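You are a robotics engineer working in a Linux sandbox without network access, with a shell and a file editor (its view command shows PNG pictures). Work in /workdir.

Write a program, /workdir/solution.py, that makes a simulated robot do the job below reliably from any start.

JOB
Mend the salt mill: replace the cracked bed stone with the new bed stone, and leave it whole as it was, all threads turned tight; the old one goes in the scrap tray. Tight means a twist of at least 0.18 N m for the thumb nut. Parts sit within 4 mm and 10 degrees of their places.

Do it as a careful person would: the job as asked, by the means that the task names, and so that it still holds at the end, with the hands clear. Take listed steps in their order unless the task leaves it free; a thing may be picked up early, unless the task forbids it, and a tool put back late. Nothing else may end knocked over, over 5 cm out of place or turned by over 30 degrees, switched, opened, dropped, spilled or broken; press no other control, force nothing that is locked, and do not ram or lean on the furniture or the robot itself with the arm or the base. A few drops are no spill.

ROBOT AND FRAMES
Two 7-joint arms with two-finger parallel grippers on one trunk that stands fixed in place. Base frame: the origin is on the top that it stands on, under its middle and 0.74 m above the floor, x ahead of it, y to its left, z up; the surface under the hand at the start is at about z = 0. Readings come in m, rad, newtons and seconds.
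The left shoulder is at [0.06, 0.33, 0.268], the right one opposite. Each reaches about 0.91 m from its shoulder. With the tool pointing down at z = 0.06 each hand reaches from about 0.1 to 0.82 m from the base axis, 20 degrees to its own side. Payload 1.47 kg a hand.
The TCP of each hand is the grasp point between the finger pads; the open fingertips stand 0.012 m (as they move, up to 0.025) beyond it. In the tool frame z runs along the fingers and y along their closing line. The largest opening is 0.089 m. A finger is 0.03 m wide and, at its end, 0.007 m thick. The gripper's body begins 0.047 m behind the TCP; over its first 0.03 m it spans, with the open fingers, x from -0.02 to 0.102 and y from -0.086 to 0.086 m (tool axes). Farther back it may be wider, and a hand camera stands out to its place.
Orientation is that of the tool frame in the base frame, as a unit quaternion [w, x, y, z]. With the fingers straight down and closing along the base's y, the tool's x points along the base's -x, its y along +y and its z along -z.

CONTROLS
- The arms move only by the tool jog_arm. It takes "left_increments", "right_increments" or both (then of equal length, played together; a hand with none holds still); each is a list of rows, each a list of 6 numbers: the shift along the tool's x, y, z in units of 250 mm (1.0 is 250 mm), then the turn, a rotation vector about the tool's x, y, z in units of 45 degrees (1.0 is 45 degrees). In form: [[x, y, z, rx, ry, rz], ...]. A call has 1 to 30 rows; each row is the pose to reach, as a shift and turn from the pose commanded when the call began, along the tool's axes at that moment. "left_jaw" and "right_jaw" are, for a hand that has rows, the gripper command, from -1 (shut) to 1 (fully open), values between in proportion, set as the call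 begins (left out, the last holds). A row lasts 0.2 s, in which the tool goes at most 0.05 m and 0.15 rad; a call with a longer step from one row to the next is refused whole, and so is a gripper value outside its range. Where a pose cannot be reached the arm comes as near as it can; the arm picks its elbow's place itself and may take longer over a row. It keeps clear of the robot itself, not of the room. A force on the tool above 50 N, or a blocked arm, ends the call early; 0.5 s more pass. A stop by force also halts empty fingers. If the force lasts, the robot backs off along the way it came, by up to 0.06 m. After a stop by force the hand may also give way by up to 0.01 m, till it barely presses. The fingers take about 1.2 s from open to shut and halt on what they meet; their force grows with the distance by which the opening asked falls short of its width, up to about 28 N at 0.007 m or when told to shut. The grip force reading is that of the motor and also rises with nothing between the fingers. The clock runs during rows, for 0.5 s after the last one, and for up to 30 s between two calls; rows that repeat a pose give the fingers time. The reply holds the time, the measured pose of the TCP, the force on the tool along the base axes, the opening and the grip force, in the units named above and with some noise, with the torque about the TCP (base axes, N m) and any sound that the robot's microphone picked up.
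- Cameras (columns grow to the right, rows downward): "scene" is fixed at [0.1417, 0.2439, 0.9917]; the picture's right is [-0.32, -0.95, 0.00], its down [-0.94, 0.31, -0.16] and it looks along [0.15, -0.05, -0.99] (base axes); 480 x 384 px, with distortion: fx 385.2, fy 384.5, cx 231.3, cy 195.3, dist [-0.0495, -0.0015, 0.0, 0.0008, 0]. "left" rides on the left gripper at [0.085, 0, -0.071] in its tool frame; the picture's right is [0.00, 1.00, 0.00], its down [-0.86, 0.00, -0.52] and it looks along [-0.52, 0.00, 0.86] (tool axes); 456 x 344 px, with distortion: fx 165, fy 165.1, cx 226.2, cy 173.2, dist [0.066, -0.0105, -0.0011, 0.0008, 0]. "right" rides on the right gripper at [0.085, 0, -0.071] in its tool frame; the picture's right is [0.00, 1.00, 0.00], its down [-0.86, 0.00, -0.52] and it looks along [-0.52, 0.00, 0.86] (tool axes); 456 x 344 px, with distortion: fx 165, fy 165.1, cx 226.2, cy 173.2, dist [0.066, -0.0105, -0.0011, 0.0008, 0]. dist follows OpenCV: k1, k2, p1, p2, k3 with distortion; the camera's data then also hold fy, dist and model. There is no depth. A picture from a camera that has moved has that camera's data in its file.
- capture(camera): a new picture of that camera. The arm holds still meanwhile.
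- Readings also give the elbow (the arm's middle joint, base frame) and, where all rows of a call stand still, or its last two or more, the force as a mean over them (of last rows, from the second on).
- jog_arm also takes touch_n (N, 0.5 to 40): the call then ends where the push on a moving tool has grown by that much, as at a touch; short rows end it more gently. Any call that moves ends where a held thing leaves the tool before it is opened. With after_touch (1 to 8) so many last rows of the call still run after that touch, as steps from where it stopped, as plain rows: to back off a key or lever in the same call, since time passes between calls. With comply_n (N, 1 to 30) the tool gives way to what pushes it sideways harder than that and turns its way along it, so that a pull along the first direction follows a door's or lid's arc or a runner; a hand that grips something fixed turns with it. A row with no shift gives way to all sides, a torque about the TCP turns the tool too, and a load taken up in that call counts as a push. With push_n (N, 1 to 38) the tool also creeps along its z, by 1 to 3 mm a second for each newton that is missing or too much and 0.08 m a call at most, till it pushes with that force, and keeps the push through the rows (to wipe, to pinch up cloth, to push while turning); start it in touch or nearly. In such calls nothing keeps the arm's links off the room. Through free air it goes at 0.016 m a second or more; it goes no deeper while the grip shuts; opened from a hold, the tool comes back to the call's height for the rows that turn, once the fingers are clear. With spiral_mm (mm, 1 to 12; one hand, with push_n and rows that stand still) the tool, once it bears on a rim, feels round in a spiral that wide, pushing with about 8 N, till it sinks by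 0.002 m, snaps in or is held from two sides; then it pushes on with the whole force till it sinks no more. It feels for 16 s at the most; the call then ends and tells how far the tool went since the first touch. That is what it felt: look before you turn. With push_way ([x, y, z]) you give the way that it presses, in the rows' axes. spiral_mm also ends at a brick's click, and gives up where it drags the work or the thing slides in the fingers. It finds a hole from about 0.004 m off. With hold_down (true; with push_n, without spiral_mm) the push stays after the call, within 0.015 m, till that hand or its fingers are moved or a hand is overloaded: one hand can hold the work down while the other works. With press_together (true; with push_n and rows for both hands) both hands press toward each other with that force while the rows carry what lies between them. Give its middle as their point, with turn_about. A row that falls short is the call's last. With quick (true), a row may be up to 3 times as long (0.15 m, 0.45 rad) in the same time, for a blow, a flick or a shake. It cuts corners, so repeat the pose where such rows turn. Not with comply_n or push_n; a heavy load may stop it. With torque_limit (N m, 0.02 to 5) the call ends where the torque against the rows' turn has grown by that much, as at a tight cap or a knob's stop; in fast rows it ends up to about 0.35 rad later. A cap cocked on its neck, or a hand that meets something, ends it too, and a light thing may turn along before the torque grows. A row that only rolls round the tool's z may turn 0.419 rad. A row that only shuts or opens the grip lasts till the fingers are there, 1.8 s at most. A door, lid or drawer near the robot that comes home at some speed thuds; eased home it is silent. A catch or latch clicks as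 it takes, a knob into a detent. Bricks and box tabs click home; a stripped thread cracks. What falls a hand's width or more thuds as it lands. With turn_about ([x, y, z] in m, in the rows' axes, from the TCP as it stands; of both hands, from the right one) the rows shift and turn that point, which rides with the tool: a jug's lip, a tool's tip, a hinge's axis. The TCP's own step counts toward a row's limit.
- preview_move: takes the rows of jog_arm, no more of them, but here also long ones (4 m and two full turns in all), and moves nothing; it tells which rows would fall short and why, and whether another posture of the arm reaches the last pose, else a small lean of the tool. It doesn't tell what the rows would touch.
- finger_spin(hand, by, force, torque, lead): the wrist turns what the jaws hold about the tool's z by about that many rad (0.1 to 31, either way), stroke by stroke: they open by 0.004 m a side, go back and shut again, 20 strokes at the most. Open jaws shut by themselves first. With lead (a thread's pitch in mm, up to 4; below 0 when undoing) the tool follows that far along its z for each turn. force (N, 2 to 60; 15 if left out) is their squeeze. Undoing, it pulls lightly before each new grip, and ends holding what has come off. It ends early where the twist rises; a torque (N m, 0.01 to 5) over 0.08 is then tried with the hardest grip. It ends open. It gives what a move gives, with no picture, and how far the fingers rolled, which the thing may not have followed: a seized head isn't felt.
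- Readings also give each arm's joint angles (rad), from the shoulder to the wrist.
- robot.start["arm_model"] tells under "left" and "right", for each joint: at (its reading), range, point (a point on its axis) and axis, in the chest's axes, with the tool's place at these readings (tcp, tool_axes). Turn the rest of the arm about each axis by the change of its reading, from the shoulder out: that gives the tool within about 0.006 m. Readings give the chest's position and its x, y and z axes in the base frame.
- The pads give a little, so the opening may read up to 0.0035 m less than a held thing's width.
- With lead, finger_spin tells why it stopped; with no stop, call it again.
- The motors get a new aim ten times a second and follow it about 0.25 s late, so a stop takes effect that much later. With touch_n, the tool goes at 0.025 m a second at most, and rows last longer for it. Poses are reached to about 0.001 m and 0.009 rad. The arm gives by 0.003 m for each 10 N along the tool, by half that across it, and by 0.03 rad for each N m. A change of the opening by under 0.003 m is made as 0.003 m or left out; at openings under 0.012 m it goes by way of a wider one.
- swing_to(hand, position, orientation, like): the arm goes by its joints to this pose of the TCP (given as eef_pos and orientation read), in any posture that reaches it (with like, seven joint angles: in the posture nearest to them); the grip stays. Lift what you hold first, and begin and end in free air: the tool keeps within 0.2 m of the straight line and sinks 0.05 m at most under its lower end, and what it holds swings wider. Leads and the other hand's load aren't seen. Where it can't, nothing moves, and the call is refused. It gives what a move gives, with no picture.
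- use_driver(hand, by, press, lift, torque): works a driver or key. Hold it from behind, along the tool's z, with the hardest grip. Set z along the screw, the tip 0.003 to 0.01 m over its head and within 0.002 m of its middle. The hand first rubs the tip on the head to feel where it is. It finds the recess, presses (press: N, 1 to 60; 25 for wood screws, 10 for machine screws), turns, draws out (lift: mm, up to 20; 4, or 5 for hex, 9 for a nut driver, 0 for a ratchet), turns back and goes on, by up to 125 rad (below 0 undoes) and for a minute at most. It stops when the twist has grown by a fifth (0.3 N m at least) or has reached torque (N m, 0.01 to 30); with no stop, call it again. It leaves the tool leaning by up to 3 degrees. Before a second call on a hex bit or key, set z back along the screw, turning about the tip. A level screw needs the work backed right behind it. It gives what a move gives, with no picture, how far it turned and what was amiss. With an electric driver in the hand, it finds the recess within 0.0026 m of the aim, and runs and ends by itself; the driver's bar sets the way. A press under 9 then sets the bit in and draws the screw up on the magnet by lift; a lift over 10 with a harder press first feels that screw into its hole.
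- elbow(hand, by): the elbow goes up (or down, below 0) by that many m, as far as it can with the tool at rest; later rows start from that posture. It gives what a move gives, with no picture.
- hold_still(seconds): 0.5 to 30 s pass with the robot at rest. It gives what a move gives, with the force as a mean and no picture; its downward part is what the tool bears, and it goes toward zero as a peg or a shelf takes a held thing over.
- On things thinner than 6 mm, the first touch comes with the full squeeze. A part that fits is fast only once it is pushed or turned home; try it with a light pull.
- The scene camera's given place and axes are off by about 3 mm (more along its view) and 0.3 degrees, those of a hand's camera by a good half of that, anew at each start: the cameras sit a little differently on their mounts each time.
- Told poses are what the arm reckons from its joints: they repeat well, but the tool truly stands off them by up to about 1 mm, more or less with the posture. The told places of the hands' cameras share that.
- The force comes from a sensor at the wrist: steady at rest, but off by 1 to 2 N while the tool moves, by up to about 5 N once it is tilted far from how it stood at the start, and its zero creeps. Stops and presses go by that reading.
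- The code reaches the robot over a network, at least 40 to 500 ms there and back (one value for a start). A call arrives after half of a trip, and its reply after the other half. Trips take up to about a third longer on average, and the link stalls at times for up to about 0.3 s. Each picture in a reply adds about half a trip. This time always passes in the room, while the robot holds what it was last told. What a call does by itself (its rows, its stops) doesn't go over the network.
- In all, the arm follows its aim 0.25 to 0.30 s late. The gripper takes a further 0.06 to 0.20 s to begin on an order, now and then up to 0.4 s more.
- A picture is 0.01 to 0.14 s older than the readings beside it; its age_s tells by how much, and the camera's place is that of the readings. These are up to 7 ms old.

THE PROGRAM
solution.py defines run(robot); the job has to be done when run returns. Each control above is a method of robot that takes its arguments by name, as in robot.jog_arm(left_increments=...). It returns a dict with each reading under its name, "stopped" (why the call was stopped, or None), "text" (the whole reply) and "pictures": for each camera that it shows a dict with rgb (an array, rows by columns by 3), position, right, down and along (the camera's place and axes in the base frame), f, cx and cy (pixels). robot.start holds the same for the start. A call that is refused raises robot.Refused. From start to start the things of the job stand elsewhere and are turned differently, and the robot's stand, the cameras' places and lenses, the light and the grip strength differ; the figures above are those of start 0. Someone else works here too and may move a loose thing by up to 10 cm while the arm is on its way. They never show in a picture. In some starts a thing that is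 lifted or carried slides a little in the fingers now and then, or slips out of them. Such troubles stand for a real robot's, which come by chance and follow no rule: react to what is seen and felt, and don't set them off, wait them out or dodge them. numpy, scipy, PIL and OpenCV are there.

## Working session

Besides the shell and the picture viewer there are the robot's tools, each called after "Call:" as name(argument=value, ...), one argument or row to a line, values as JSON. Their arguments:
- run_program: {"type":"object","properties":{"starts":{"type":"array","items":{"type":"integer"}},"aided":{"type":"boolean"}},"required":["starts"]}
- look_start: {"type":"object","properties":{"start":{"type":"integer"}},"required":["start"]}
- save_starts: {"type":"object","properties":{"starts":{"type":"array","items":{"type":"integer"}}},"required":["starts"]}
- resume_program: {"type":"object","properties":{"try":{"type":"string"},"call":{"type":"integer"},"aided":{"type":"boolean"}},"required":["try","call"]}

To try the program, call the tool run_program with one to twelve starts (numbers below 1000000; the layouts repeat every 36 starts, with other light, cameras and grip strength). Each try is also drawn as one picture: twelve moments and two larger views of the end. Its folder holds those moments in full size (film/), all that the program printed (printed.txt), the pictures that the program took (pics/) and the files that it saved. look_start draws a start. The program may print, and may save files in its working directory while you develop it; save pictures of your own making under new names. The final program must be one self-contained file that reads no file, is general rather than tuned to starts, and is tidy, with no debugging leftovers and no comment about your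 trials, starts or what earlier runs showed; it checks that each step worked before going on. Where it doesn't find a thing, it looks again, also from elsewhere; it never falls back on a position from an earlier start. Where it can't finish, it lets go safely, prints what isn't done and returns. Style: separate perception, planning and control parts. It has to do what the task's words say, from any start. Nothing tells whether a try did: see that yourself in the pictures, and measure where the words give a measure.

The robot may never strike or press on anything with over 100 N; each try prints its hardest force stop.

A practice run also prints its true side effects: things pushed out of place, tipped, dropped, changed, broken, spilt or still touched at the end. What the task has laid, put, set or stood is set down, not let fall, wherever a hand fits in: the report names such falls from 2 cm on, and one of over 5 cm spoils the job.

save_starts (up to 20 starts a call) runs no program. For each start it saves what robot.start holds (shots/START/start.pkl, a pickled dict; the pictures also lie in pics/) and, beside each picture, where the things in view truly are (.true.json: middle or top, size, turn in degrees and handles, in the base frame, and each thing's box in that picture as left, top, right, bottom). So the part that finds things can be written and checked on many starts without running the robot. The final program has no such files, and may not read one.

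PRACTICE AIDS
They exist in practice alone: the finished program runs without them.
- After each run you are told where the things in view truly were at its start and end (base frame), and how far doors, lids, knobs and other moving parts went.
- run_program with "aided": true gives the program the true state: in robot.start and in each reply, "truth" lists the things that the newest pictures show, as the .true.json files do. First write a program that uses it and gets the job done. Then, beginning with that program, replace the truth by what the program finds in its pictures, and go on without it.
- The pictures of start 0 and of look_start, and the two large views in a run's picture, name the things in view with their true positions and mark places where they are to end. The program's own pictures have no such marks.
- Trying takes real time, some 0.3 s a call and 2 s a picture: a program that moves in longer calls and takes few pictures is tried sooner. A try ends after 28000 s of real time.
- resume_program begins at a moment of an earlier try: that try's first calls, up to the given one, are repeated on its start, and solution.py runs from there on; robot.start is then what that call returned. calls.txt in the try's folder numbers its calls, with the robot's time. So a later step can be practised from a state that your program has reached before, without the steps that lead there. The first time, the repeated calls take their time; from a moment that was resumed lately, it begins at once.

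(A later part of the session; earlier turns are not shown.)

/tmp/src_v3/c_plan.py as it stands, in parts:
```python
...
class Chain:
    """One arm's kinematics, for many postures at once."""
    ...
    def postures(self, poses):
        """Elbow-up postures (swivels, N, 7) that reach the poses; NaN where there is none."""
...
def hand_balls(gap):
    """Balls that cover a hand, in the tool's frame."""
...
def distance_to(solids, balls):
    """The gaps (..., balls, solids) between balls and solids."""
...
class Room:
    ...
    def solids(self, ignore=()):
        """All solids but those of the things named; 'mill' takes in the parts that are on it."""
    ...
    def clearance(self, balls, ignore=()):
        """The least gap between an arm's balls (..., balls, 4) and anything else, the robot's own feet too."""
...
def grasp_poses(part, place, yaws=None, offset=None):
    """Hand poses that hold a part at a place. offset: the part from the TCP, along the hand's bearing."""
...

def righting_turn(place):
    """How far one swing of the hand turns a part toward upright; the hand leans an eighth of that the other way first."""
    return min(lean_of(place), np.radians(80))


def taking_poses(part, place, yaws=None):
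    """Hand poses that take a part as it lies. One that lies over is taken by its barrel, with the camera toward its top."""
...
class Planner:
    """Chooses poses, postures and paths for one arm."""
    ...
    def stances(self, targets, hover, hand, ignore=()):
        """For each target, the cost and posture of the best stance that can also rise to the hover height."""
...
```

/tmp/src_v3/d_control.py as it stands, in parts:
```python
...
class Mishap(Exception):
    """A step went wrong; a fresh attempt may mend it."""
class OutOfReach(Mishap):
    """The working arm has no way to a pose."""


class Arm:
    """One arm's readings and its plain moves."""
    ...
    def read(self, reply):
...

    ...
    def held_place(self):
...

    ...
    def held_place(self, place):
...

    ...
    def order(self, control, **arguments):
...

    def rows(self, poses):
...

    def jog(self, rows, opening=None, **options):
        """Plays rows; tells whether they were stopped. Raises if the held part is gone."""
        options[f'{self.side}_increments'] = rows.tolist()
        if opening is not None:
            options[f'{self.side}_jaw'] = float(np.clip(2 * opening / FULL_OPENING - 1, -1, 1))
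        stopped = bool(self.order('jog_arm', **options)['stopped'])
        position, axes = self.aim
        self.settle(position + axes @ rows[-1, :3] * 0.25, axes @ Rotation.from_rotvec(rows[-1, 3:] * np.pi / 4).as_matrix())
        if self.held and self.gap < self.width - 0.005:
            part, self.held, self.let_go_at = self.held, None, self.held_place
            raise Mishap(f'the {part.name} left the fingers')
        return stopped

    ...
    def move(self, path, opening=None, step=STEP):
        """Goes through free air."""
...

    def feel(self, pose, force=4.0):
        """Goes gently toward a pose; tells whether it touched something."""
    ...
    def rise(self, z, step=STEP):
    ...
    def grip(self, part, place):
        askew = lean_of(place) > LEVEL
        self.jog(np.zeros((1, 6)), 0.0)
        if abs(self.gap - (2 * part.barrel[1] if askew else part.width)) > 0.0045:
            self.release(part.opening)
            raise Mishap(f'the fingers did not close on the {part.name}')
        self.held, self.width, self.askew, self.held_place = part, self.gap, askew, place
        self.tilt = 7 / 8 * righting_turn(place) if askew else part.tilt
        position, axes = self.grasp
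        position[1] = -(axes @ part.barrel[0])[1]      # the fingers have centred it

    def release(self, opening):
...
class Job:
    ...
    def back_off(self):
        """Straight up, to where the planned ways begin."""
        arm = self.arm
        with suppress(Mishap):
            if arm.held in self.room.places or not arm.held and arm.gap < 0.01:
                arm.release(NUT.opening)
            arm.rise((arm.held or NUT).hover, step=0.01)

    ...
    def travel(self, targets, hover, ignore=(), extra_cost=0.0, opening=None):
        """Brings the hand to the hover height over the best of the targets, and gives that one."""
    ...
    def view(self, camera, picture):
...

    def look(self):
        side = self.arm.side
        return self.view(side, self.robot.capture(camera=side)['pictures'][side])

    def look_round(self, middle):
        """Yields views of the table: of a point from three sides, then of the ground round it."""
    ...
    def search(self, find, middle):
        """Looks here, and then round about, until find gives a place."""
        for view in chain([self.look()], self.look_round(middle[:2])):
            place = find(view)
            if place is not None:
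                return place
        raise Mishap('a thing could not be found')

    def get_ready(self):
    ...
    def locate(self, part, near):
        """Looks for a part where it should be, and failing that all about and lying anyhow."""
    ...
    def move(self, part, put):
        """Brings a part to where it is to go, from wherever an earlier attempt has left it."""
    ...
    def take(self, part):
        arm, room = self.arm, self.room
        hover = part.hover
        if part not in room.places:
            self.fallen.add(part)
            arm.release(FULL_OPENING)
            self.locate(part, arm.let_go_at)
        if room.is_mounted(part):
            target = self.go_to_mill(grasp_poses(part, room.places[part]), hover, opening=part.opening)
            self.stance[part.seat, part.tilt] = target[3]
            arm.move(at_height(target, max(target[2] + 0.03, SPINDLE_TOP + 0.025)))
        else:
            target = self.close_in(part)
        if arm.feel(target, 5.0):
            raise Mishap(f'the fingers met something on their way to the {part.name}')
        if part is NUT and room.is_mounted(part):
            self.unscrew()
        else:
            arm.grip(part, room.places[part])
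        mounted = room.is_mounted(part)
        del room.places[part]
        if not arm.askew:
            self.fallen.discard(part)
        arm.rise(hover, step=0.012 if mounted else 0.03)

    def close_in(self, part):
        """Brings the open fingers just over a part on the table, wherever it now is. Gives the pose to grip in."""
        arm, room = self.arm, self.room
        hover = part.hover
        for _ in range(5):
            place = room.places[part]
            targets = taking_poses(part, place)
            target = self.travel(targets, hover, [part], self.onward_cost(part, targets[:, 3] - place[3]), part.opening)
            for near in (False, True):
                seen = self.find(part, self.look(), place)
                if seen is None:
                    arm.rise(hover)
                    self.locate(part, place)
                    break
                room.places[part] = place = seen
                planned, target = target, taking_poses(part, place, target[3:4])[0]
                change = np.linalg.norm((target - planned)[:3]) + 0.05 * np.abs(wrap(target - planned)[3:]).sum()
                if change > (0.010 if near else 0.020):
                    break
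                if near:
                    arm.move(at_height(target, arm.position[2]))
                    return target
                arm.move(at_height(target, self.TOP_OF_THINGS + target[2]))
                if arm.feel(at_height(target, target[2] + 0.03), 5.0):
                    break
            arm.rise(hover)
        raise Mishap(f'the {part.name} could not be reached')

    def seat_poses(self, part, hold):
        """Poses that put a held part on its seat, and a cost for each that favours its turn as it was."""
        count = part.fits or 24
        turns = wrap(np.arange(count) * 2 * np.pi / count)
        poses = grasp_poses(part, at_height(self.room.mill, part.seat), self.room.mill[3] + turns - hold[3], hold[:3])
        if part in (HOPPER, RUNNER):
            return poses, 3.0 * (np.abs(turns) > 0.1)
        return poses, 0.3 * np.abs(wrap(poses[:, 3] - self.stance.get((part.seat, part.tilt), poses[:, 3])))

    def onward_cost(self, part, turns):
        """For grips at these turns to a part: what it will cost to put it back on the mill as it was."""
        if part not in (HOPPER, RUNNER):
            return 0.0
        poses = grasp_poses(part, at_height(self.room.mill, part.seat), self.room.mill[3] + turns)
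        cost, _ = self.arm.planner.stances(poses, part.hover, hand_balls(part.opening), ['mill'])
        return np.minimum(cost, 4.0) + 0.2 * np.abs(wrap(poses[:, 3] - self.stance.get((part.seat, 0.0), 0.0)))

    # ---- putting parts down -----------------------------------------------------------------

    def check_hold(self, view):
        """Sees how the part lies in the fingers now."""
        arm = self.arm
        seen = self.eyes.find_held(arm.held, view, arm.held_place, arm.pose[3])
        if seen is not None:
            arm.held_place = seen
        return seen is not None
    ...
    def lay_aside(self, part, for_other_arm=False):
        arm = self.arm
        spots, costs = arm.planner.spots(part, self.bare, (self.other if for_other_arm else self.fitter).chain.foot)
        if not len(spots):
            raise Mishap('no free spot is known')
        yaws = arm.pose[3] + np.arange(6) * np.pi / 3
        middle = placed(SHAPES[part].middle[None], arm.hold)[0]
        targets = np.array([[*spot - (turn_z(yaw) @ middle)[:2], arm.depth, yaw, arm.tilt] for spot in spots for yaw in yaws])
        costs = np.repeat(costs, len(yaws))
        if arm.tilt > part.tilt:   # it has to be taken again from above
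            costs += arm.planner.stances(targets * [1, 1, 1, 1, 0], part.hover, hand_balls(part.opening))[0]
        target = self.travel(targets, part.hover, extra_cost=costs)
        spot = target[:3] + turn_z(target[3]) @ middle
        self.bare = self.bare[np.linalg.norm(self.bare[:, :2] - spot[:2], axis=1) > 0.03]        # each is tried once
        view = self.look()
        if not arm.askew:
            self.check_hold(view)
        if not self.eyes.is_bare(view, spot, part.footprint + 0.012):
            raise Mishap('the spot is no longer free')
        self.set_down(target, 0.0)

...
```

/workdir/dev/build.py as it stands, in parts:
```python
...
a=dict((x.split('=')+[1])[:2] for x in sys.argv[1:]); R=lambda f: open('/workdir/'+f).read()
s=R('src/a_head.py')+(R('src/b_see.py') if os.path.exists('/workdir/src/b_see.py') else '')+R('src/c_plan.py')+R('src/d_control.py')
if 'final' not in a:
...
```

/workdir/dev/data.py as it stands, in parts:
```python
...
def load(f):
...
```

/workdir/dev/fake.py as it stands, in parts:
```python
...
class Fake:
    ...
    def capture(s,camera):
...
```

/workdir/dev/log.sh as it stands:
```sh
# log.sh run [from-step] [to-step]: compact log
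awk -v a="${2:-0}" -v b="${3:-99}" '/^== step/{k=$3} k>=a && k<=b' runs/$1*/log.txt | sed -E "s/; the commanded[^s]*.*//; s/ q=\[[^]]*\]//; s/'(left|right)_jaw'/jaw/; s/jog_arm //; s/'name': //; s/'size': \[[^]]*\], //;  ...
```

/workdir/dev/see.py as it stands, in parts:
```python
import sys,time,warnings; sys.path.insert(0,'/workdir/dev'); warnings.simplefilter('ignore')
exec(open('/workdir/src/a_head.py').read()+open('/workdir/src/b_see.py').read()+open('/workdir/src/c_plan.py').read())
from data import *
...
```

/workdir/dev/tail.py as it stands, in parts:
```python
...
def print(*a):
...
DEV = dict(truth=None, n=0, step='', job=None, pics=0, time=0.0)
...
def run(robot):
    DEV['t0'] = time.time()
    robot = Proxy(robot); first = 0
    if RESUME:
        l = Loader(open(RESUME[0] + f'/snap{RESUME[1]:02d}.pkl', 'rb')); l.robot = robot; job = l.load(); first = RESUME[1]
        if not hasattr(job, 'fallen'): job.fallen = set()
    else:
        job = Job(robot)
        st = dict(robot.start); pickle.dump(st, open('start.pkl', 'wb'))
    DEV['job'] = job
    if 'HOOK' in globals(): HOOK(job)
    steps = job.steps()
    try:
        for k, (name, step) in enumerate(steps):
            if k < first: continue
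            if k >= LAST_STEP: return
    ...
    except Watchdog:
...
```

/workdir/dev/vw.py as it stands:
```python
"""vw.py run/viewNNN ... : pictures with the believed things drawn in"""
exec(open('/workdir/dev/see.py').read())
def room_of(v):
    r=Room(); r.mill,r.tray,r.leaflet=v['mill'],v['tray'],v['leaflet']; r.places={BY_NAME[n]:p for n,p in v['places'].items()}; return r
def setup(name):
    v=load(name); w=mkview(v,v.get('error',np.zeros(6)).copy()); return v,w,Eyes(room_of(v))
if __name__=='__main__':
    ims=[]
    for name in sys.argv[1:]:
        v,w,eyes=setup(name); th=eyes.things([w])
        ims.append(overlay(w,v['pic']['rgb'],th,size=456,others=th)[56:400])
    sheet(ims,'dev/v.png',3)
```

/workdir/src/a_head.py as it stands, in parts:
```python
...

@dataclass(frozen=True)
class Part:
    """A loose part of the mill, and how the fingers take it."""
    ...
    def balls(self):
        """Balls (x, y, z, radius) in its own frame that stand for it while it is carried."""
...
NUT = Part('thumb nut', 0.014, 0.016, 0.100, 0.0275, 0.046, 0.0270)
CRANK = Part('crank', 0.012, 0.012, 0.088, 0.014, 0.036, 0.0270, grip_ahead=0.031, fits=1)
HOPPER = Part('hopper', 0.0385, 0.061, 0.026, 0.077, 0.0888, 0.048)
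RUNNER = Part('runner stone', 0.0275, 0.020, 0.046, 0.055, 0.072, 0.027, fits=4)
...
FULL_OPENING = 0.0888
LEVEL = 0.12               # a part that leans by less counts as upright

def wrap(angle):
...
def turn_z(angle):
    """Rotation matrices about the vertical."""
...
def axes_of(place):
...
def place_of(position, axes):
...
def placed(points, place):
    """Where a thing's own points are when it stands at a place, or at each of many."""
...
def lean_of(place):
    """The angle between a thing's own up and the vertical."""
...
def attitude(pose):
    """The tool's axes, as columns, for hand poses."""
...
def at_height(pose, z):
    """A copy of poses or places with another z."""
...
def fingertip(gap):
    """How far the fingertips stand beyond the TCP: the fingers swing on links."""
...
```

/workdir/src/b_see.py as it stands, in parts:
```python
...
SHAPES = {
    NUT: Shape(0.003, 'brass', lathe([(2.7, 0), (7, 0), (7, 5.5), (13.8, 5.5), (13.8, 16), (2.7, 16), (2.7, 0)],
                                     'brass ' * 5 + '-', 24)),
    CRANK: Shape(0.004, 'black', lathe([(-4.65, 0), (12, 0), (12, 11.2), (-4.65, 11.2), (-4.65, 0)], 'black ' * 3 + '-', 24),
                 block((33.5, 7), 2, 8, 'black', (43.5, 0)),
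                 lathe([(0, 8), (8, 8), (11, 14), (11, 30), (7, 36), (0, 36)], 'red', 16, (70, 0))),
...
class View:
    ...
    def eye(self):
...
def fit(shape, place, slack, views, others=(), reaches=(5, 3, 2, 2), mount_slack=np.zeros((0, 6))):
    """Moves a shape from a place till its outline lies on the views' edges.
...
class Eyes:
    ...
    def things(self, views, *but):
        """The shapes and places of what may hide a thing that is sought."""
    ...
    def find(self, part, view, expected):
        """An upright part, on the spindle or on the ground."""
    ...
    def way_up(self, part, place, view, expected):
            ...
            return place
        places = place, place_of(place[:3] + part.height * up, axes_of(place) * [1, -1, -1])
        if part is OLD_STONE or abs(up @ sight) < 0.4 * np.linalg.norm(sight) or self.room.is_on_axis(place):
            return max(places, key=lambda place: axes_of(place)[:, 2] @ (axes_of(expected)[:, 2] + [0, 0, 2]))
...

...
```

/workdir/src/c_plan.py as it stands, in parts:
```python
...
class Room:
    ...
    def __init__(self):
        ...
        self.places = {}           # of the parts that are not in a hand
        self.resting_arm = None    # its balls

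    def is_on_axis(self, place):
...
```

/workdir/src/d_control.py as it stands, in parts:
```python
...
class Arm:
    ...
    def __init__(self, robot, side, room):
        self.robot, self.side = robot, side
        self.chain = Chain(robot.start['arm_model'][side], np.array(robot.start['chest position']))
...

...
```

```bash
cd /workdir; export OMP_NUM_THREADS=1 OPENBLAS_NUM_THREADS=1; python3 - <<'E'
def sub(f,a,b):
    s=open(f).read(); assert s.count(a)==1,(f,a,s.count(a)); open(f,'w').write(s.replace(a,b))
B='/workdir/src/b_see.py'; A='/workdir/src/a_head.py'; D='/workdir/src/d_control.py'
sub(B,"""        places = place, place_of(place[:3] + part.height * up, axes_of(place) * [1, -1, -1])
""","""        flipped = place_of(place[:3] + part.height * up, axes_of(place) * [1, -1, -1])
        places = place, fit(SHAPES[part], flipped, 0.005 * np.eye(6)[:2], [view], self.things([view], SHAPES[part]), (8, 5, 3, 2))
""")
s=open(D).read()
i=s.index("    def close_in("); j=s.index("    def seat_poses(")
s=s[:i]+'''    def close_in(self, part):
        """Brings the open fingers just over a part on the table, wherever it now is. Gives the pose to grip in."""
        arm, room = self.arm, self.room
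        for first in (True, False, False, False, False):
            targets = taking_poses(part, room.places[part])
            costs = self.onward_cost(part, targets[:, 3] - room.places[part][3])
            target = self.travel(targets, part.hover, [part], costs, part.opening)
            if first and (target := self.aim_again(part, target, 0.020)) is None:
                continue
            arm.move(at_height(target, self.TOP_OF_THINGS + target[2]))
            touched = arm.feel(at_height(target, target[2] + 0.03), 5.0)
            if touched:
                arm.rise(part.hover)
            target = self.aim_again(part, target, 0.010)
            if target is not None and not touched:
                arm.move(at_height(target, arm.position[2]))
                return target
            arm.rise(part.hover)
        raise Mishap(f'the {part.name} could not be reached')

    def aim_again(self, part, target, leeway):
        """Looks at a part. Gives the pose to grip it in, or None if that is too far from the one planned."""
        place = self.find(part, self.look(), self.room.places[part])
        if place is None:
            self.arm.rise(part.hover)
            return self.locate(part, self.room.places[part])
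        self.room.places[part] = place
        pose = taking_poses(part, place, target[3:4])[0]
        change = np.linalg.norm((pose - target)[:3]) + 0.05 * np.abs(wrap(pose - target)[3:]).sum()
        return pose if change < leeway else None

'''+s[j:]
s=s.replace('''            self.arm.rise(part.hover)
            return self.locate(part, self.room.places[part])
''','''            self.arm.rise(part.hover)
            self.locate(part, self.room.places[part])
            return None
''')
open(D,'w').write(s)
E
python3 dev/t14.py 033_start101/view00{7,8} 034_start101/view0{07,08}
cat > dev/h_drop.py <<'E'

DROPS = dict(rng=None, done=set())
_jog = Arm.jog
def jog(self, rows, opening=None, **options):
    rng = DROPS['rng']; key = DEV['step']
    if self.held and not options and opening is None and len(rows) >= 4 and key not in DROPS['done'] and self.held not in DEV['job'].room.places and any(w in key for w in DROP_IN) and rng.random() < 0.5:
        k = int(rng.integers(2, len(rows)))
        if _jog(self, rows[:k], None): return True
        DROPS['done'].add(key); part = self.held
        print('DROP', part.name, (self.held_place[:3] * 1000).round(0))
        step = rows[k] - rows[k - 1]; step[3:] = 0; step[2] = 0; gap = self.gap
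        self.order('jog_arm', **{f'{self.side}_increments': [(0.5 * step).tolist(), (1.0 * step).tolist()], f'{self.side}_jaw': float(min(1, 2 * (gap + 0.012) / FULL_OPENING - 1))})
        self.aim = self.position, self.axes
        return _jog(self, np.zeros((1, 6)), 0.0)
    return _jog(self, rows, opening, **options)
Arm.jog = jog
def HOOK(job):
    DROPS['rng'] = np.random.default_rng(int(abs(job.arm.position[0]) * 1e6 + time.time()) % 100000)
DROP_IN = ('thumb nut', 'crank', 'hopper', 'stone')
E
python3 dev/build.py hook=dev/h_drop.py calls=1500 secs=3000
```

```text
033 007 thumb n z 0.17 -> ([372.0, -303.0, 8.0], 'up', [-0.0, -0.0, -1.0], 0.73) 1.3s
033 008 thumb n z 0.08 -> ([372.0, -303.0, 8.0], 'up', [0.0, -0.0, -1.0], 0.77) 2.7s
034 007 runner  z 0.17 -> ([335.0, -279.0, 10.0], 'up', [-0.0, -0.0, -1.0], 0.76) 3.0s
034 008 runner  z 0.08 -> ([336.0, -279.0, 10.0], 'up', [-0.0, -0.0, -1.0], 0.75) 2.7s
```

Call:
run_program(
  starts=[1,2],
  aided=true,
)

```text
start 1: the program ran to its end; ended at 790 s after 507 calls; force stops 1, the hardest at 61 N; side effects: sm hopper on the floor; picture: runs/036_start1/film.png
truly, at the start (base frame, m): new bed stone middle [0.145, 0.036, 0.01], turned 16.0 degrees; wooden hopper middle [0.11, -0.1, 0.057], turned 90.0 degrees; mill crank middle [0.11, -0.065, 0.106], turned 90.0 degrees; thumb nut middle [0.11, -0.1, 0.108], turned 90.0 degrees; scrap top [0.255, 0.224, 0.004], turned 110.0 degrees; scrap tray middle [0.255, 0.224, 0.01], turned 110.0 degrees
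truly, at the end (base frame, m): new bed stone middle [0.109, -0.1, 0.036], turned -56.0 degrees; runner stone middle [0.11, -0.1, 0.056], turned 92.0 degrees; wooden hopper middle [2.136, -0.606, -0.701], turned 31.0 degrees; mill crank middle [0.363, -0.172, 0.018], turned 90.0 degrees; thumb nut middle [0.278, -0.064, 0.008], turned 138.0 degrees; cracked bed stone middle [0.255, 0.223, 0.014], turned 156.0 degrees; scrap top [0.255, 0.224, 0.004], turned 110.0 degrees; scrap tray middle [0.255, 0.224, 0.01], turned 110.0 degrees
[take the hoppe 275] DROP hopper [ 110. -100.   60.]
[take the hoppe 279] Mishap: the hopper left the fingers.
[take the runne 322] DROP runner stone [110. -99. 116.]
[take the runne 325] Mishap: the runner stone left the fingers.
[fit the new be 396] DROP new bed stone [147.  37.  85.]
[fit the new be 399] Mishap: the new bed stone left the fingers.
[fit the hopper 480] DROP hopper [326.  57. 102.]
[fit the hopper 484] Mishap: the hopper left the fingers.
[fit the hopper 534] Mishap: a thing could not be found.
[fit the hopper 584] Mishap: a thing could not be found.
[fit the hopper 634] Mishap: a thing could not be found.
[fit the hopper 689] Mishap: a thing could not be found.
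[fit the hopper 739] Mishap: a thing could not be found.
[fit the hopper 787] Mishap: a thing could not be found.
[fit the hopper 790] Not done: fit the hopper

start 2: the program ran to its end; ended at 144 s after 82 calls; force stops 0; side effects: none; picture: runs/036_start2/film.png
truly, at the start (base frame, m): new bed stone middle [0.325, 0.189, 0.01], turned 166.0 degrees; runner stone middle [0.34, 0.35, 0.056], turned -90.0 degrees; wooden hopper middle [0.34, 0.35, 0.057], turned -90.0 degrees; mill crank middle [0.34, 0.315, 0.106], turned -90.0 degrees; thumb nut middle [0.34, 0.35, 0.108], turned -90.0 degrees; scrap top [0.225, 0.016, 0.004], turned -83.0 degrees; leaflet middle [0.58, 0.2, 0.133], turned -104.0 degrees; scrap tray middle [0.225, 0.016, 0.01], turned -83.0 degrees; salt crock middle [0.62, 0.62, 0.059], turned -90.0 degrees
truly, at the end (base frame, m): new bed stone middle [0.325, 0.189, 0.01], turned 166.0 degrees; runner stone middle [0.34, 0.35, 0.056], turned -90.0 degrees; wooden hopper middle [0.34, 0.35, 0.057], turned -90.0 degrees; mill crank middle [0.34, 0.315, 0.105], turned -89.0 degrees; thumb nut middle [0.379, 0.487, 0.008], turned 64.0 degrees; scrap top [0.225, 0.016, 0.004], turned -83.0 degrees
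[take the thumb 119] DROP thumb nut [353. 517. 229.]
[take the thumb 122] Mishap: the thumb nut left the fingers.
[take the thumb 132] Mishap: the left arm has no clear way to where it is needed.
[take the thumb 133] Mishap: the right arm has no clear way to where it is needed.
[take the thumb 136] Mishap: the left arm has no clear way to where it is needed.
[take the thumb 137] Mishap: the right arm has no clear way to where it is needed.
[take the thumb 139] Mishap: the left arm has no clear way to where it is needed.
[take the thumb 140] Mishap: the right arm has no clear way to where it is needed.
[take the thumb 144] Not done: take the thumb nut off
```

```bash
cd /workdir; bash dev/log.sh 036_start1 9 9 | head -30; grep -n "force on the tool\|blocked" runs/036_start1/log.txt | grep -v "changed by as" | cut -c1-330; echo; bash dev/log.sh 036_start2 2 2 | sed -n '/DROP/,$p' | head -24; grep -B6 DROP runs/036_start2/log.txt | cut -c1-150
```

```text
== step 9 fit the hopper at 465.9 s, real 510 s, cpu 117 s, calls 262
   469.1 l n=8 {jaw: 1.0} p=[0.3267, 0.0554, 0.1765] yaw=148 F=[0.0, 0.6, -0.1] Tz=-0.02 g=0.0887 stops so far: 1, the hardest at 61 N
        view 37
      find hopper -> [326.4, 55.6, 0.0, 87.8, 0.0, 0.0] ev 0.83 0.2s
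   470.7 l n=2  p=[0.3269, 0.0556, 0.1182] yaw=148 F=[0.5, 0.2, -0.1] Tz=-0.01 g=0.0887 stops so far: 1, the hardest at 61 N
   473.2 l n=9 {'touch_n': 5.0} p=[0.3269, 0.0552, 0.0788] yaw=148 F=[0.2, 0.0, 0.8] Tz=-0.01 g=0.0887 stops so far: 1, the hardest at 61 N
        view 38
      find hopper -> [326.3, 55.9, 0.0, 87.8, 0.0, 0.0] ev 0.75 0.2s
   474.4 l n=1  p=[0.3269, 0.0553, 0.0788] yaw=148 F=[0.2, -0.2, 0.7] Tz=-0.01 g=0.0887 stops so far: 1, the hardest at 61 N
   476.5 l n=7 {'touch_n': 5.0} p=[0.3262, 0.0562, 0.0478] yaw=148 F=[0.1, -0.3, 0.8] Tz=-0.01 g=0.0887 stops so far: 1, the hardest at 61 N
   478.5 l n=1 {jaw: -1.0} p=[0.3263, 0.0561, 0.0483] yaw=148 F=[-0.4, 0.2, 0.9] Tz=0.0 g=0.0765 stops so far: 1, the hardest at 61 N
   479.9 l n=4  p=[0.3256, 0.0566, 0.1503] yaw=148 F=[0.3, -0.1, -0.4] Tz=-0.02 g=0.0765 stops so far: 1, the hardest at 61 N
DROP hopper [326.  57. 102.]
   481.3 l n=2 {jaw: 0.99} p=[0.326, 0.0562, 0.1505] yaw=148 F=[0.3, -0.1, 0.3] Tz=-0.01 g=0.0885 heard: thud stops so far: 1, the hardest at 61 N
   483.6 l n=1 {jaw: -1.0} p=[0.326, 0.0563, 0.1503] yaw=148 F=[0.3, 0.0, 0.1] Tz=-0.02 g=0.0 heard: thud stops so far: 1, the hardest at 61 N
Mishap: the hopper left the fingers.
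   485.2 l n=1 {jaw: 0.04} p=[0.326, 0.0563, 0.1503] yaw=148 F=[0.3, -0.1, 0.3] Tz=-0.01 g=0.046 stops so far: 1, the hardest at 61 N
   486.3 l n=2  p=[0.3262, 0.056, 0.1669] yaw=148 F=[0.3, -0.3, 0.1] Tz=-0.01 g=0.046 stops so far: 1, the hardest at 61 N
   487.9 l n=1 {jaw: 1.0} p=[0.3262, 0.056, 0.1669] yaw=148 F=[0.3, -0.3, 0.0] Tz=-0.02 g=0.0885 stops so far: 1, the hardest at 61 N
        view 39
      find_fallen hopper -> None ev 0.01 0.3s
      find_fallen hopper -> None ev 0.22 1.1s
   491.1 l n=3 {jaw: 1.0} p=[0.3505, 0.0409, 0.2609] yaw=148 F=[0.5, -0.8, 0.8] Tz=-0.01 g=0.0885 stops so far: 1, the hardest at 61 N
        view 40
      find_fallen hopper -> None ev 0.00 0.3s
      find_fallen hopper -> None ev 0.23 3.0s
   497.8 l n=10 {jaw: 1.0} p=[0.3475, 0.0767, 0.26] yaw=-138 F=[0.2, -0.5, 0.9] Tz=-0.01 g=0.0885 stops so far: 1, the hardest at 61 N
        view 41
      find_fallen hopper -> None ev 0.00 0.3s
      find_fallen hopper -> None ev 0.31 1.6s
133:   280.3 jog_arm l n=6  p=[0.1103, -0.1002, 0.1142] yaw=150 F=[-0.4, 1.1, 2.9] Tz=0.13 g=0.0112 q=[1.0, 0.1, 0.5, 2.3, -0.0, 0.7, 1.0] stops so far: 1, the hardest at 61 N row 4 (left hand): the force on the tool passed its limit at 61 N (the readings are from after the stop)

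DROP thumb nut [353. 517. 229.]
   120.4 l n=2 {jaw: -0.1} p=[0.3531, 0.517, 0.2561] yaw=-15 F=[0.3, 0.1, -0.4] Tz=0.0 g=0.0394 heard: thud
   121.9 l n=1 {jaw: -1.0} p=[0.3531, 0.517, 0.256] yaw=-15 F=[0.4, 0.1, -0.6] Tz=0.0 g=0.0
Mishap: the thumb nut left the fingers.
   124.4 l n=1 {jaw: 0.04} p=[0.3527, 0.518, 0.256] yaw=-15 F=[0.4, -0.2, -0.4] Tz=0.01 g=0.0456
   125.9 l n=1 {jaw: 1.0} p=[0.3528, 0.5182, 0.256] yaw=-15 F=[0.3, -0.2, -0.4] Tz=0.01 g=0.0887
        view 7
      find_fallen thumb nut -> [389.9, 491.3, 13.8, 286.9, 0.0, 90.0] ev 0.76 1.3s
   131.9 l n=13  p=[-0.055, 0.607, 0.3997] yaw=-21 F=[0.2, -0.2, -0.5] Tz=0.0 g=0.0887
Mishap: the left arm has no clear way to where it is needed.
   133.4 r n=1  p=[0.4251, -0.5365, 0.4001] yaw=-80 F=[-0.1, 0.0, 0.1] Tz=0.0 g=0.0887
Mishap: the right arm has no clear way to where it is needed.
   136.0 l n=3  p=[-0.1015, 0.717, 0.3997] yaw=-21 F=[0.3, -0.5, -0.4] Tz=-0.01 g=0.0887
Mishap: the left arm has no clear way to where it is needed.
   137.4 r n=1  p=[0.4251, -0.5365, 0.4001] yaw=-80 F=[-0.2, 0.0, 0.2] Tz=0.0 g=0.0887
Mishap: the right arm has no clear way to where it is needed.
   138.9 l n=1  p=[-0.1026, 0.7169, 0.3996] yaw=-21 F=[0.3, -0.2, -0.4] Tz=-0.01 g=0.0887
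Mishap: the left arm has no clear way to where it is needed.
   140.4 r n=1  p=[0.4262, -0.5373, 0.3999] yaw=-80 F=[-0.2, 0.2, 0.3] Tz=-0.01 g=0.0887
Mishap: the right arm has no clear way to where it is needed.
   143.9 l n=8  p=[-0.0563, 0.6065, 0.3] yaw=39 F=[0.4, 0.1, 0.0] Tz=-0.01 g=0.0887
Not done: take the thumb nut off
   108.0 jog_arm l n=1  p=[0.3412, 0.3502, 0.1323] yaw=21 F=[0.3, -0.1, -0.3] Tz=0.0 g=0.0371 q=[0.6, -0.6, -0.7, 2.8, -0.5, 0.9, -2.5]
   109.2 jog_arm l n=1 {'left_jaw': -1.0} p=[0.341, 0.3503, 0.1324] yaw=21 F=[-0.9, 2.0, -0.1] Tz=-0.01 g=0.0279 q=[0.6, -0.6, -0.7, 2.8, -0.5, 0.9, -
   112.9 jog_arm l n=15  p=[0.3415, 0.3496, 0.1329] yaw=-15 F=[0.1, -0.1, -0.5] Tz=0.0 g=0.0279 q=[-0.5, -0.6, 0.5, 2.8, 0.3, 0.9, 2.5]
   114.0 jog_arm l n=2 {'touch_n': 6.0} p=[0.3412, 0.3497, 0.1393] yaw=-15 F=[0.4, 0.0, -1.1] Tz=-0.01 g=0.0279 q=[-0.5, -0.6, 0.5, 2.8, 0.3, 0.9, 2.5
   115.3 jog_arm l n=3  p=[0.3415, 0.3492, 0.1676] yaw=-15 F=[0.5, 0.1, -0.6] Tz=-0.01 g=0.0279 q=[-0.5, -0.7, 0.5, 2.7, 0.3, 1.0, 2.5]
   118.9 jog_arm l n=6  p=[0.3527, 0.5169, 0.2561] yaw=-15 F=[0.4, 0.0, -1.1] Tz=0.0 g=0.0279 q=[-0.7, -0.4, 0.1, 2.4, 0.1, 1.2, 2.3]
DROP thumb nut [353. 517. 229.]
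```

View /workdir/runs/036_start1/film.png

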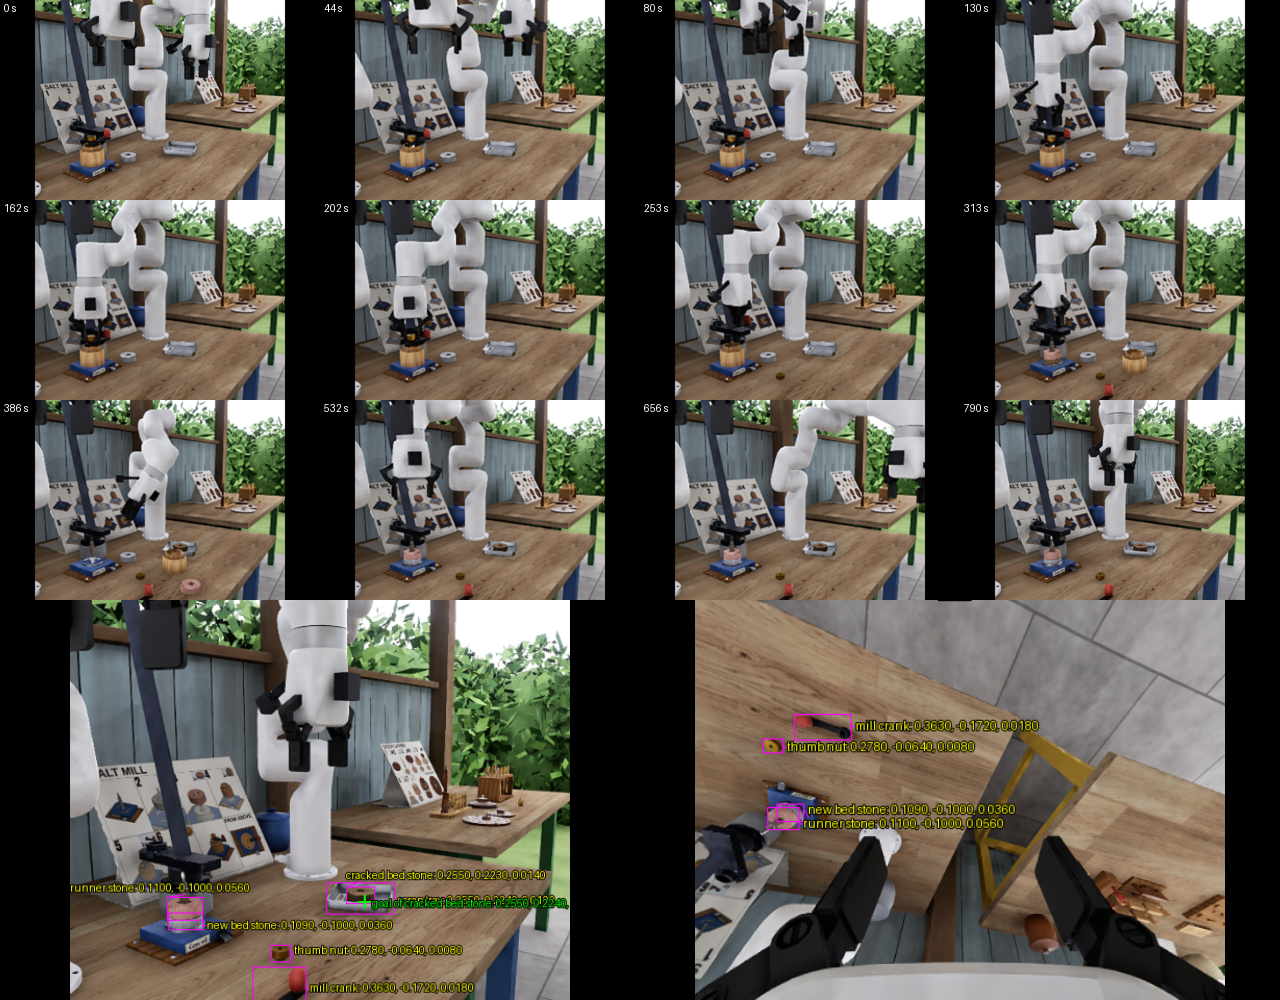

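```bash
cd /workdir; export OMP_NUM_THREADS=1 OPENBLAS_NUM_THREADS=1; cat > dev/pl.py <<'E'
exec(open('/workdir/dev/vw.py').read().split("if __name__")[0])
def planner_of(name):
    v=load(name); st=pickle.load(open('/workdir/runs/'+name.split('/')[0]+'/start.pkl','rb')); room=room_of(v)
    ch={s:Chain(st['arm_model'][s],np.array(st['chest position'])) for s in('left','right')}
    room.feet=[c.foot for c in ch.values()]; room.resting_arm=v['balls'][len(v['balls'])//2:]
    return v,room,Planner(ch[v['camera']],room)
def why(pl,targets,hand,ignore):
    Q=pl.chain.postures(targets)
    for k in range(len(targets)):
        print(targets[k].round(3))
        for q in Q[:,k]:
            if np.isnan(q).any(): print('   no ik'); continue
            b=pl.chain.balls(q[None],hand)[0]; S=pl.room.solids(ignore); d=distance_to(S,b); i,j=np.unravel_index(d.argmin(),d.shape)
            print('  ',q.round(2),'margin %.2f'%np.minimum(q-pl.chain.low,pl.chain.high-q).min(),'gap %.3f'%pl.room.clearance(b,ignore),'ball',i,'solid',j,np.round(S[j],2),'%.3f'%d.min())
E
cat > /tmp/t.py <<'E'
exec(open('/workdir/dev/pl.py').read())
v,room,pl=planner_of('036_start2/view007'); p=np.r_[0.3899,0.4913,0.0138,np.radians([286.9,0,90])]; room.places[NUT]=p
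print(v['T']['thumb nut']); why(pl,taking_poses(NUT,p),hand_balls(NUT.opening),[NUT])
E
python3 /tmp/t.py
```

```text
{'name': 'thumb nut', 'centre': [0.379, 0.487, 0.008], 'size': [0.028, 0.028, 0.016], 'yaw': 64.0, 'tilt': 180, 'foot_top_z': [0.0, 0.016]}
[ 0.37   0.485  0.03   0.295 -0.175]
   [-0.44 -0.01  0.    2.83  0.18  0.15  2.82] margin -0.00 gap 0.025 ball 22 solid 10 [0.34 0.35 4.71 0.08 0.06 0.   0.01] 0.025
   [-0.89 -0.01  0.45  2.83  0.2   0.15  2.8 ] margin -0.00 gap 0.025 ball 22 solid 10 [0.34 0.35 4.71 0.08 0.06 0.   0.01] 0.025
   [-1.33 -0.01  0.9   2.83  0.23  0.15  2.78] margin 0.00 gap 0.025 ball 22 solid 10 [0.34 0.35 4.71 0.08 0.06 0.   0.01] 0.025
   [-1.76 -0.03  1.35  2.83  0.33  0.16  2.71] margin 0.01 gap 0.025 ball 22 solid 10 [0.34 0.35 4.71 0.08 0.06 0.   0.01] 0.025
   [-0.   -0.01 -0.45  2.83  0.15  0.15  2.84] margin -0.00 gap 0.025 ball 22 solid 10 [0.34 0.35 4.71 0.08 0.06 0.   0.01] 0.025
   [ 0.44 -0.02 -0.9   2.83  0.11  0.15  2.87] margin -0.00 gap 0.025 ball 22 solid 10 [0.34 0.35 4.71 0.08 0.06 0.   0.01] 0.025
   [ 0.85 -0.04 -1.35  2.84 -0.04  0.14  2.98] margin -0.01 gap 0.025 ball 22 solid 10 [0.34 0.35 4.71 0.08 0.06 0.   0.01] 0.025
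```

```bash
cd /workdir; export OMP_NUM_THREADS=1 OPENBLAS_NUM_THREADS=1; cat > dev/ed.py <<'E'
B='/workdir/src/b_see.py'; A='/workdir/src/a_head.py'; D='/workdir/src/d_control.py'; C='/workdir/src/c_plan.py'
def sub(f,a,b):
    s=open(f).read(); assert s.count(a)==1,(f,a,s.count(a)); open(f,'w').write(s.replace(a,b))
def between(f,a,b,new):
    s=open(f).read(); i=s.index(a); j=s.index(b,i); open(f,'w').write(s[:i]+new+s[j:])
E
python3 - <<'E'
exec(open('/workdir/dev/ed.py').read())
between(C,"def righting_turn(","@dataclass\nclass Way",'''def righting_tilt(place, poses):
    """How far a hand that grips a part in these poses would have to lean to hold it upright."""
    up = axes_of(place)[:, 2]
    toward_camera = -turn_z(poses[..., 3])[..., 0] @ up
    return wrap(np.arctan2(toward_camera, up[2]) + poses[..., 4] - np.pi / 4) + np.pi / 4


def taking_poses(part, place, yaws=None):
    """Hand poses that take a part as it lies. One that lies over is taken by its barrel, with the fingers square to its axis."""
    if lean_of(place) < LEVEL:
        return grasp_poses(part, place, None if part is CRANK else yaws)
    up, (middle, radius) = axes_of(place)[:, 2], part.barrel
    if lean_of(place) < np.pi - LEVEL:
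        yaws = np.arctan2(up[1], up[0]) + np.array([0, np.pi])
    poses = grasp_poses(part, np.r_[placed(middle[None], place)[0], place[3:]], yaws, np.zeros(3))
    poses = np.vstack([poses * [1, 1, 1, 1, 0] + [0, 0, 0, 0, tilt] for tilt in (-0.175, 0.0, 0.175)])
    depth = min(radius / 2, 0.012, poses[0, 2] - 0.006)        # of the barrel's middle between the pads
    poses[:, :3] -= attitude(poses) @ [-0.007, 0.0, fingertip(2 * radius) - depth]
    return poses


''')
sub(A,"LEVEL = 0.12 ","MOST_TILT = 1.22           # of a hand that stands a part on the table\nLEVEL = 0.12 ")
sub(D,"self.tilt = 7 / 8 * righting_turn(place) if askew else part.tilt","self.tilt = np.clip(righting_tilt(place, self.pose), 0, MOST_TILT) if askew else part.tilt")
sub(D,"""self.held, None, self.held_place
            raise""","""self.held, None, self.held_place
            self.release(part.opening)
            raise""")
sub(D,"if arm.held in self.room.places or not arm.held and arm.gap < 0.01:","if arm.held in self.room.places:")
sub(D,"""            costs = self.onward_cost(part, targets[:, 3] - room.places[part][3])
            target = self.travel(targets, part.hover, [part], costs, part.opening)
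""","""            target = self.travel(targets, part.hover, [part], self.onward_cost(part, targets), part.opening)
""")
sub(D,"""        pose = taking_poses(part, place, target[3:4])[0]
        change = np.linalg.norm((pose - target)[:3]) + 0.05 * np.abs(wrap(pose - target)[3:]).sum()
        return pose if change < leeway else None
""","""        poses = taking_poses(part, place, target[3:4])
        changes = np.linalg.norm((poses - target)[:, :3], axis=1) + 0.05 * np.abs(wrap(poses - target)[:, 3:]).sum(1)
        return poses[changes.argmin()] if changes.min() < leeway else None
""")
between(D,"    def onward_cost(","    # ---- putting parts down",'''    def onward_cost(self, part, grips):
        """For poses that grip a part: what it will then cost to stand it up, or to put it back on the mill as it was."""
        place = self.room.places[part]
        if lean_of(place) > LEVEL:
            tilts = righting_tilt(place, grips)
            return 3 * np.abs(tilts - np.clip(tilts, 0, MOST_TILT))
        if part not in (HOPPER, RUNNER):
            return 0.0
        poses = grasp_poses(part, at_height(self.room.mill, part.seat), self.room.mill[3] + grips[:, 3] - place[3])
        cost, _ = self.arm.planner.stances(poses, part.hover, hand_balls(part.opening), ['mill'])
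        return np.minimum(cost, 4.0) + 0.2 * np.abs(wrap(poses[:, 3] - self.stance.get((part.seat, 0.0), 0.0)))

''')
sub(D,"""        if arm.tilt > part.tilt:   # it has to be taken again from above
            costs += arm.planner.stances(targets * [1, 1, 1, 1, 0], part.hover, hand_balls(part.opening))[0]
""","""        if arm.askew:              # it has to be taken again, with the camera toward its top
            again = targets * [1, 1, 1, 1, 0] + [0, 0, 0, np.pi * (axes_of(arm.hold)[0, 2] > 0.7), 0]
            costs += np.minimum(arm.planner.stances(again, part.hover, hand_balls(part.opening))[0], 20.0)
""")
sub(D,'''        for view in chain([self.look()], self.look_round(middle[:2])):
            place = find(view)
            if place is not None:
                return place
        raise Mishap('a thing could not be found')
''','''        for view in chain([self.look()], self.look_round(middle[:2]), map(self.look, ['scene'])):
            place = find(view)
            if place is not None:
                return place
        raise OutOfReach(f'the {self.arm.side} hand has looked all round in vain')
''')
sub(D,'''    def look(self):
        side = self.arm.side
        return self.view(side, self.robot.capture(camera=side)['pictures'][side])
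''','''    def look(self, camera=None):
        camera = camera or self.arm.side
        return self.view(camera, self.robot.capture(camera=camera)['pictures'][camera])
''')
sub(D,'''    """The working arm has no way to a pose."""''','''    """The working arm can't do what is needed; the other one may."""''')
sub(D,"""            self.locate(part, arm.let_go_at)
        if room.is_mounted""","""            self.locate(part, self.last_held)
        if room.is_mounted""") if 0 else None
E
grep -n "let_go_at" src/d_control.py
```

```text
27:        self.let_go_at = None      # the place where a part last left the fingers
93:            part, self.held, self.let_go_at = self.held, None, self.held_place
193:            self.held, self.let_go_at = None, self.held_place
427:            self.locate(part, arm.let_go_at)
582:        self.locate(part, self.arm.let_go_at)
645:        self.locate(part, arm.let_go_at)
```

```bash
cd /workdir; export OMP_NUM_THREADS=1 OPENBLAS_NUM_THREADS=1; python3 - <<'E'
exec(open('/workdir/dev/ed.py').read())
sub(D,"        self.let_go_at = None      # the place where a part last left the fingers\n","")
sub(D,"self.robot, self.side = robot, side","self.robot, self.side, self.room = robot, side, room")
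sub(D,"""            part, self.held, self.let_go_at = self.held, None, self.held_place
            self.release(part.opening)
""","""            part = self.held
            self.release(part.opening)
""")
sub(D,"self.held, self.let_go_at = None, self.held_place","self.held, self.room.let_go_at = None, self.held_place")
s=open(D).read().replace("self.locate(part, self.arm.let_go_at)","self.locate(part, self.room.let_go_at)").replace("self.locate(part, arm.let_go_at)\n        if room.is_mounted","self.locate(part, room.let_go_at)\n        if room.is_mounted").replace("self.locate(part, arm.let_go_at)","self.locate(part, self.room.let_go_at)"); open(D,'w').write(s)
sub(C,"        self.resting_arm = None    # its balls\n","        self.let_go_at = None      # the place where a part last left the fingers\n        self.resting_arm = None    # its balls\n")
sub('/workdir/dev/tail.py',"        if not hasattr(job, 'fallen'): job.fallen = set()\n","        if not hasattr(job, 'fallen'): job.fallen = set()\n        job.arm.room = job.other.room = job.room\n")
sub('/workdir/dev/h_drop.py',"DROP_IN = ('thumb nut', 'crank', 'hopper', 'stone')","DROP_IN = ('thumb nut', 'crank', 'stone')")
sub('/workdir/dev/h_drop.py',"rng.random() < 0.5","rng.random() < 0.6")
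E
sed -i "s/; s\/stopped in \/\//; s\/stopped in \/\/; s\/stops so far: [0-9]*, the hardest at [0-9]* N\/\//" dev/log.sh
python3 dev/build.py hook=dev/h_drop.py calls=1500 secs=3000
```

```text
(no output)
```

Call:
run_program(
  starts=[2,3,5,6],
  aided=true,
)

```text
start 2: the program ran to its end; ended at 186 s after 107 calls; force stops 0; side effects: sm nut on the floor; picture: runs/037_start2/film.png
truly, at the start (base frame, m): new bed stone middle [0.325, 0.189, 0.01], turned 166.0 degrees; runner stone middle [0.34, 0.35, 0.056], turned -90.0 degrees; wooden hopper middle [0.34, 0.35, 0.057], turned -90.0 degrees; mill crank middle [0.34, 0.315, 0.106], turned -90.0 degrees; thumb nut middle [0.34, 0.35, 0.108], turned -90.0 degrees; scrap top [0.225, 0.016, 0.004], turned -83.0 degrees; leaflet middle [0.58, 0.2, 0.133], turned -104.0 degrees; scrap tray middle [0.225, 0.016, 0.01], turned -83.0 degrees; salt crock middle [0.62, 0.62, 0.059], turned -90.0 degrees
truly, at the end (base frame, m): 
[take the thumb 121] DROP thumb nut [340. 350. 229.]
[take the thumb 125] Mishap: the thumb nut left the fingers.
[take the thumb 175] Mishap: the left arm has no clear way to where it is needed.
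[take the thumb 177] Mishap: the right arm has no clear way to where it is needed.
[take the thumb 179] Mishap: the left arm has no clear way to where it is needed.
[take the thumb 180] Mishap: the right arm has no clear way to where it is needed.
[take the thumb 182] Mishap: the left arm has no clear way to where it is needed.
[take the thumb 183] Mishap: the right arm has no clear way to where it is needed.
[take the thumb 186] Not done: take the thumb nut off

start 3: the program ran to its end; ended at 173 s after 88 calls; force stops 0; side effects: none; picture: runs/037_start3/film.png
truly, at the start (base frame, m): new bed stone middle [0.161, 0.079, 0.01], turned -58.0 degrees; runner stone middle [0.24, 0.25, 0.056], turned -90.0 degrees; wooden hopper middle [0.24, 0.25, 0.057], turned -90.0 degrees; mill crank middle [0.24, 0.215, 0.106], turned -90.0 degrees; thumb nut middle [0.24, 0.25, 0.108], turned -90.0 degrees; scrap top [0.222, -0.104, 0.004], turned -91.0 degrees; leaflet middle [0.535, 0.201, 0.133], turned -88.0 degrees; salt crock middle [0.52, 0.52, 0.059], turned -90.0 degrees; scrap tray middle [0.222, -0.104, 0.01], turned -91.0 degrees
truly, at the end (base frame, m): new bed stone middle [0.161, 0.079, 0.01], turned -57.0 degrees; runner stone middle [0.24, 0.25, 0.056], turned -90.0 degrees; wooden hopper middle [0.24, 0.25, 0.057], turned -90.0 degrees; mill crank middle [0.24, 0.215, 0.105], turned -89.0 degrees; thumb nut middle [0.136, 0.107, 0.015], turned 67.0 degrees; scrap top [0.222, -0.104, 0.004], turned -91.0 degrees
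[take the thumb 134] DROP thumb nut [276. 167. 233.]
[take the thumb 138] Mishap: the thumb nut left the fingers.
[take the thumb 155] Mishap: the right arm has no clear way to where it is needed.
[take the thumb 159] Mishap: the left arm has no clear way to where it is needed.
[take the thumb 161] Mishap: the right arm has no clear way to where it is needed.
[take the thumb 163] Mishap: the left arm has no clear way to where it is needed.
[take the thumb 165] Mishap: the right arm has no clear way to where it is needed.
[take the thumb 166] Mishap: the left arm has no clear way to where it is needed.
[take the thumb 173] Not done: take the thumb nut off

start 5: the program ran to its end; ended at 806 s after 397 calls; force stops 0; side effects: none; picture: runs/037_start5/film.png
truly, at the start (base frame, m): new bed stone middle [0.192, 0.111, 0.01], turned 15.0 degrees; runner stone middle [0.34, 0.25, 0.056], turned -90.0 degrees; wooden hopper middle [0.34, 0.25, 0.057], turned -90.0 degrees; mill crank middle [0.34, 0.215, 0.106], turned -90.0 degrees; thumb nut middle [0.34, 0.25, 0.108], turned -90.0 degrees; scrap top [0.334, -0.03, 0.004], turned -97.0 degrees; leaflet middle [0.581, 0.049, 0.133], turned -103.0 degrees; scrap tray middle [0.334, -0.03, 0.01], turned -97.0 degrees; salt crock middle [0.62, 0.52, 0.059], turned -90.0 degrees
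truly, at the end (base frame, m): 
[take the runne 224] DROP runner stone [339. 250.  81.]
[take the runne 230] Mishap: the runner stone left the fingers.
[scrap the crac 282] DROP cracked bed stone [340. 250.  93.]
[scrap the crac 288] Mishap: the cracked bed stone left the fingers.
[fit the new be 344] DROP new bed stone [192. 112. 112.]
[fit the new be 350] Mishap: the new bed stone left the fingers.
[fit the runner 411] Mishap: the fingers met something on their way to the runner stone.
[fit the runner 426] Mishap: the fingers met something on their way to the runner stone.
[fit the runner 448] DROP runner stone [358. 283. 140.]
[fit the runner 454] Mishap: the runner stone left the fingers.
[fit the runner 542] Mishap: the runner stone could not be reached.
[fit the runner 628] Mishap: the runner stone could not be reached.
[fit the runner 713] Mishap: the runner stone could not be reached.
[fit the runner 801] Mishap: the runner stone could not be reached.
[fit the runner 806] Not done: fit the runner stone

start 6: the program ran to its end; ended at 324 s after 196 calls; force stops 0; side effects: sm bed on the floor; picture: runs/037_start6/film.png
truly, at the start (base frame, m): new bed stone middle [0.239, 0.147, 0.01], turned 146.0 degrees; runner stone middle [0.34, 0.25, 0.056], turned -90.0 degrees; wooden hopper middle [0.34, 0.25, 0.057], turned -90.0 degrees; mill crank middle [0.34, 0.215, 0.106], turned -90.0 degrees; thumb nut middle [0.34, 0.25, 0.108], turned -90.0 degrees; scrap top [0.421, -0.146, 0.004], turned -117.0 degrees; salt crock middle [0.62, 0.52, 0.059], turned -90.0 degrees; leaflet middle [0.604, 0.213, 0.133], turned -97.0 degrees; scrap tray middle [0.421, -0.146, 0.01], turned -117.0 degrees
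truly, at the end (base frame, m): runner stone middle [0.245, -0.02, 0.01], turned 154.0 degrees; wooden hopper middle [0.377, 0.045, 0.031], turned -153.0 degrees; mill crank middle [0.338, 0.55, 0.018], turned -32.0 degrees; thumb nut middle [0.389, 0.417, 0.008], turned -46.0 degrees; cracked bed stone middle [0.421, -0.146, 0.014], turned -57.0 degrees; scrap top [0.421, -0.146, 0.004], turned -117.0 degrees
[take the crank 136] DROP crank [340. 249. 129.]
[take the crank 140] Mishap: the crank left the fingers.
[scrap the crac 234] DROP cracked bed stone [339. 249. 129.]
[scrap the crac 239] Mishap: the cracked bed stone left the fingers.
[fit the new be 285] DROP new bed stone [315. 224. 139.]
[fit the new be 290] Mishap: the new bed stone left the fingers.
[fit the new be 315] Mishap: the left arm has no clear way to where it is needed.
[fit the new be 316] Mishap: the right arm has no clear way to where it is needed.
[fit the new be 318] Mishap: the left arm has no clear way to where it is needed.
[fit the new be 319] Mishap: the right arm has no clear way to where it is needed.
[fit the new be 320] Mishap: the left arm has no clear way to where it is needed.
[fit the new be 322] Mishap: the right arm has no clear way to where it is needed.
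[fit the new be 324] Not done: fit the new bed stone
```

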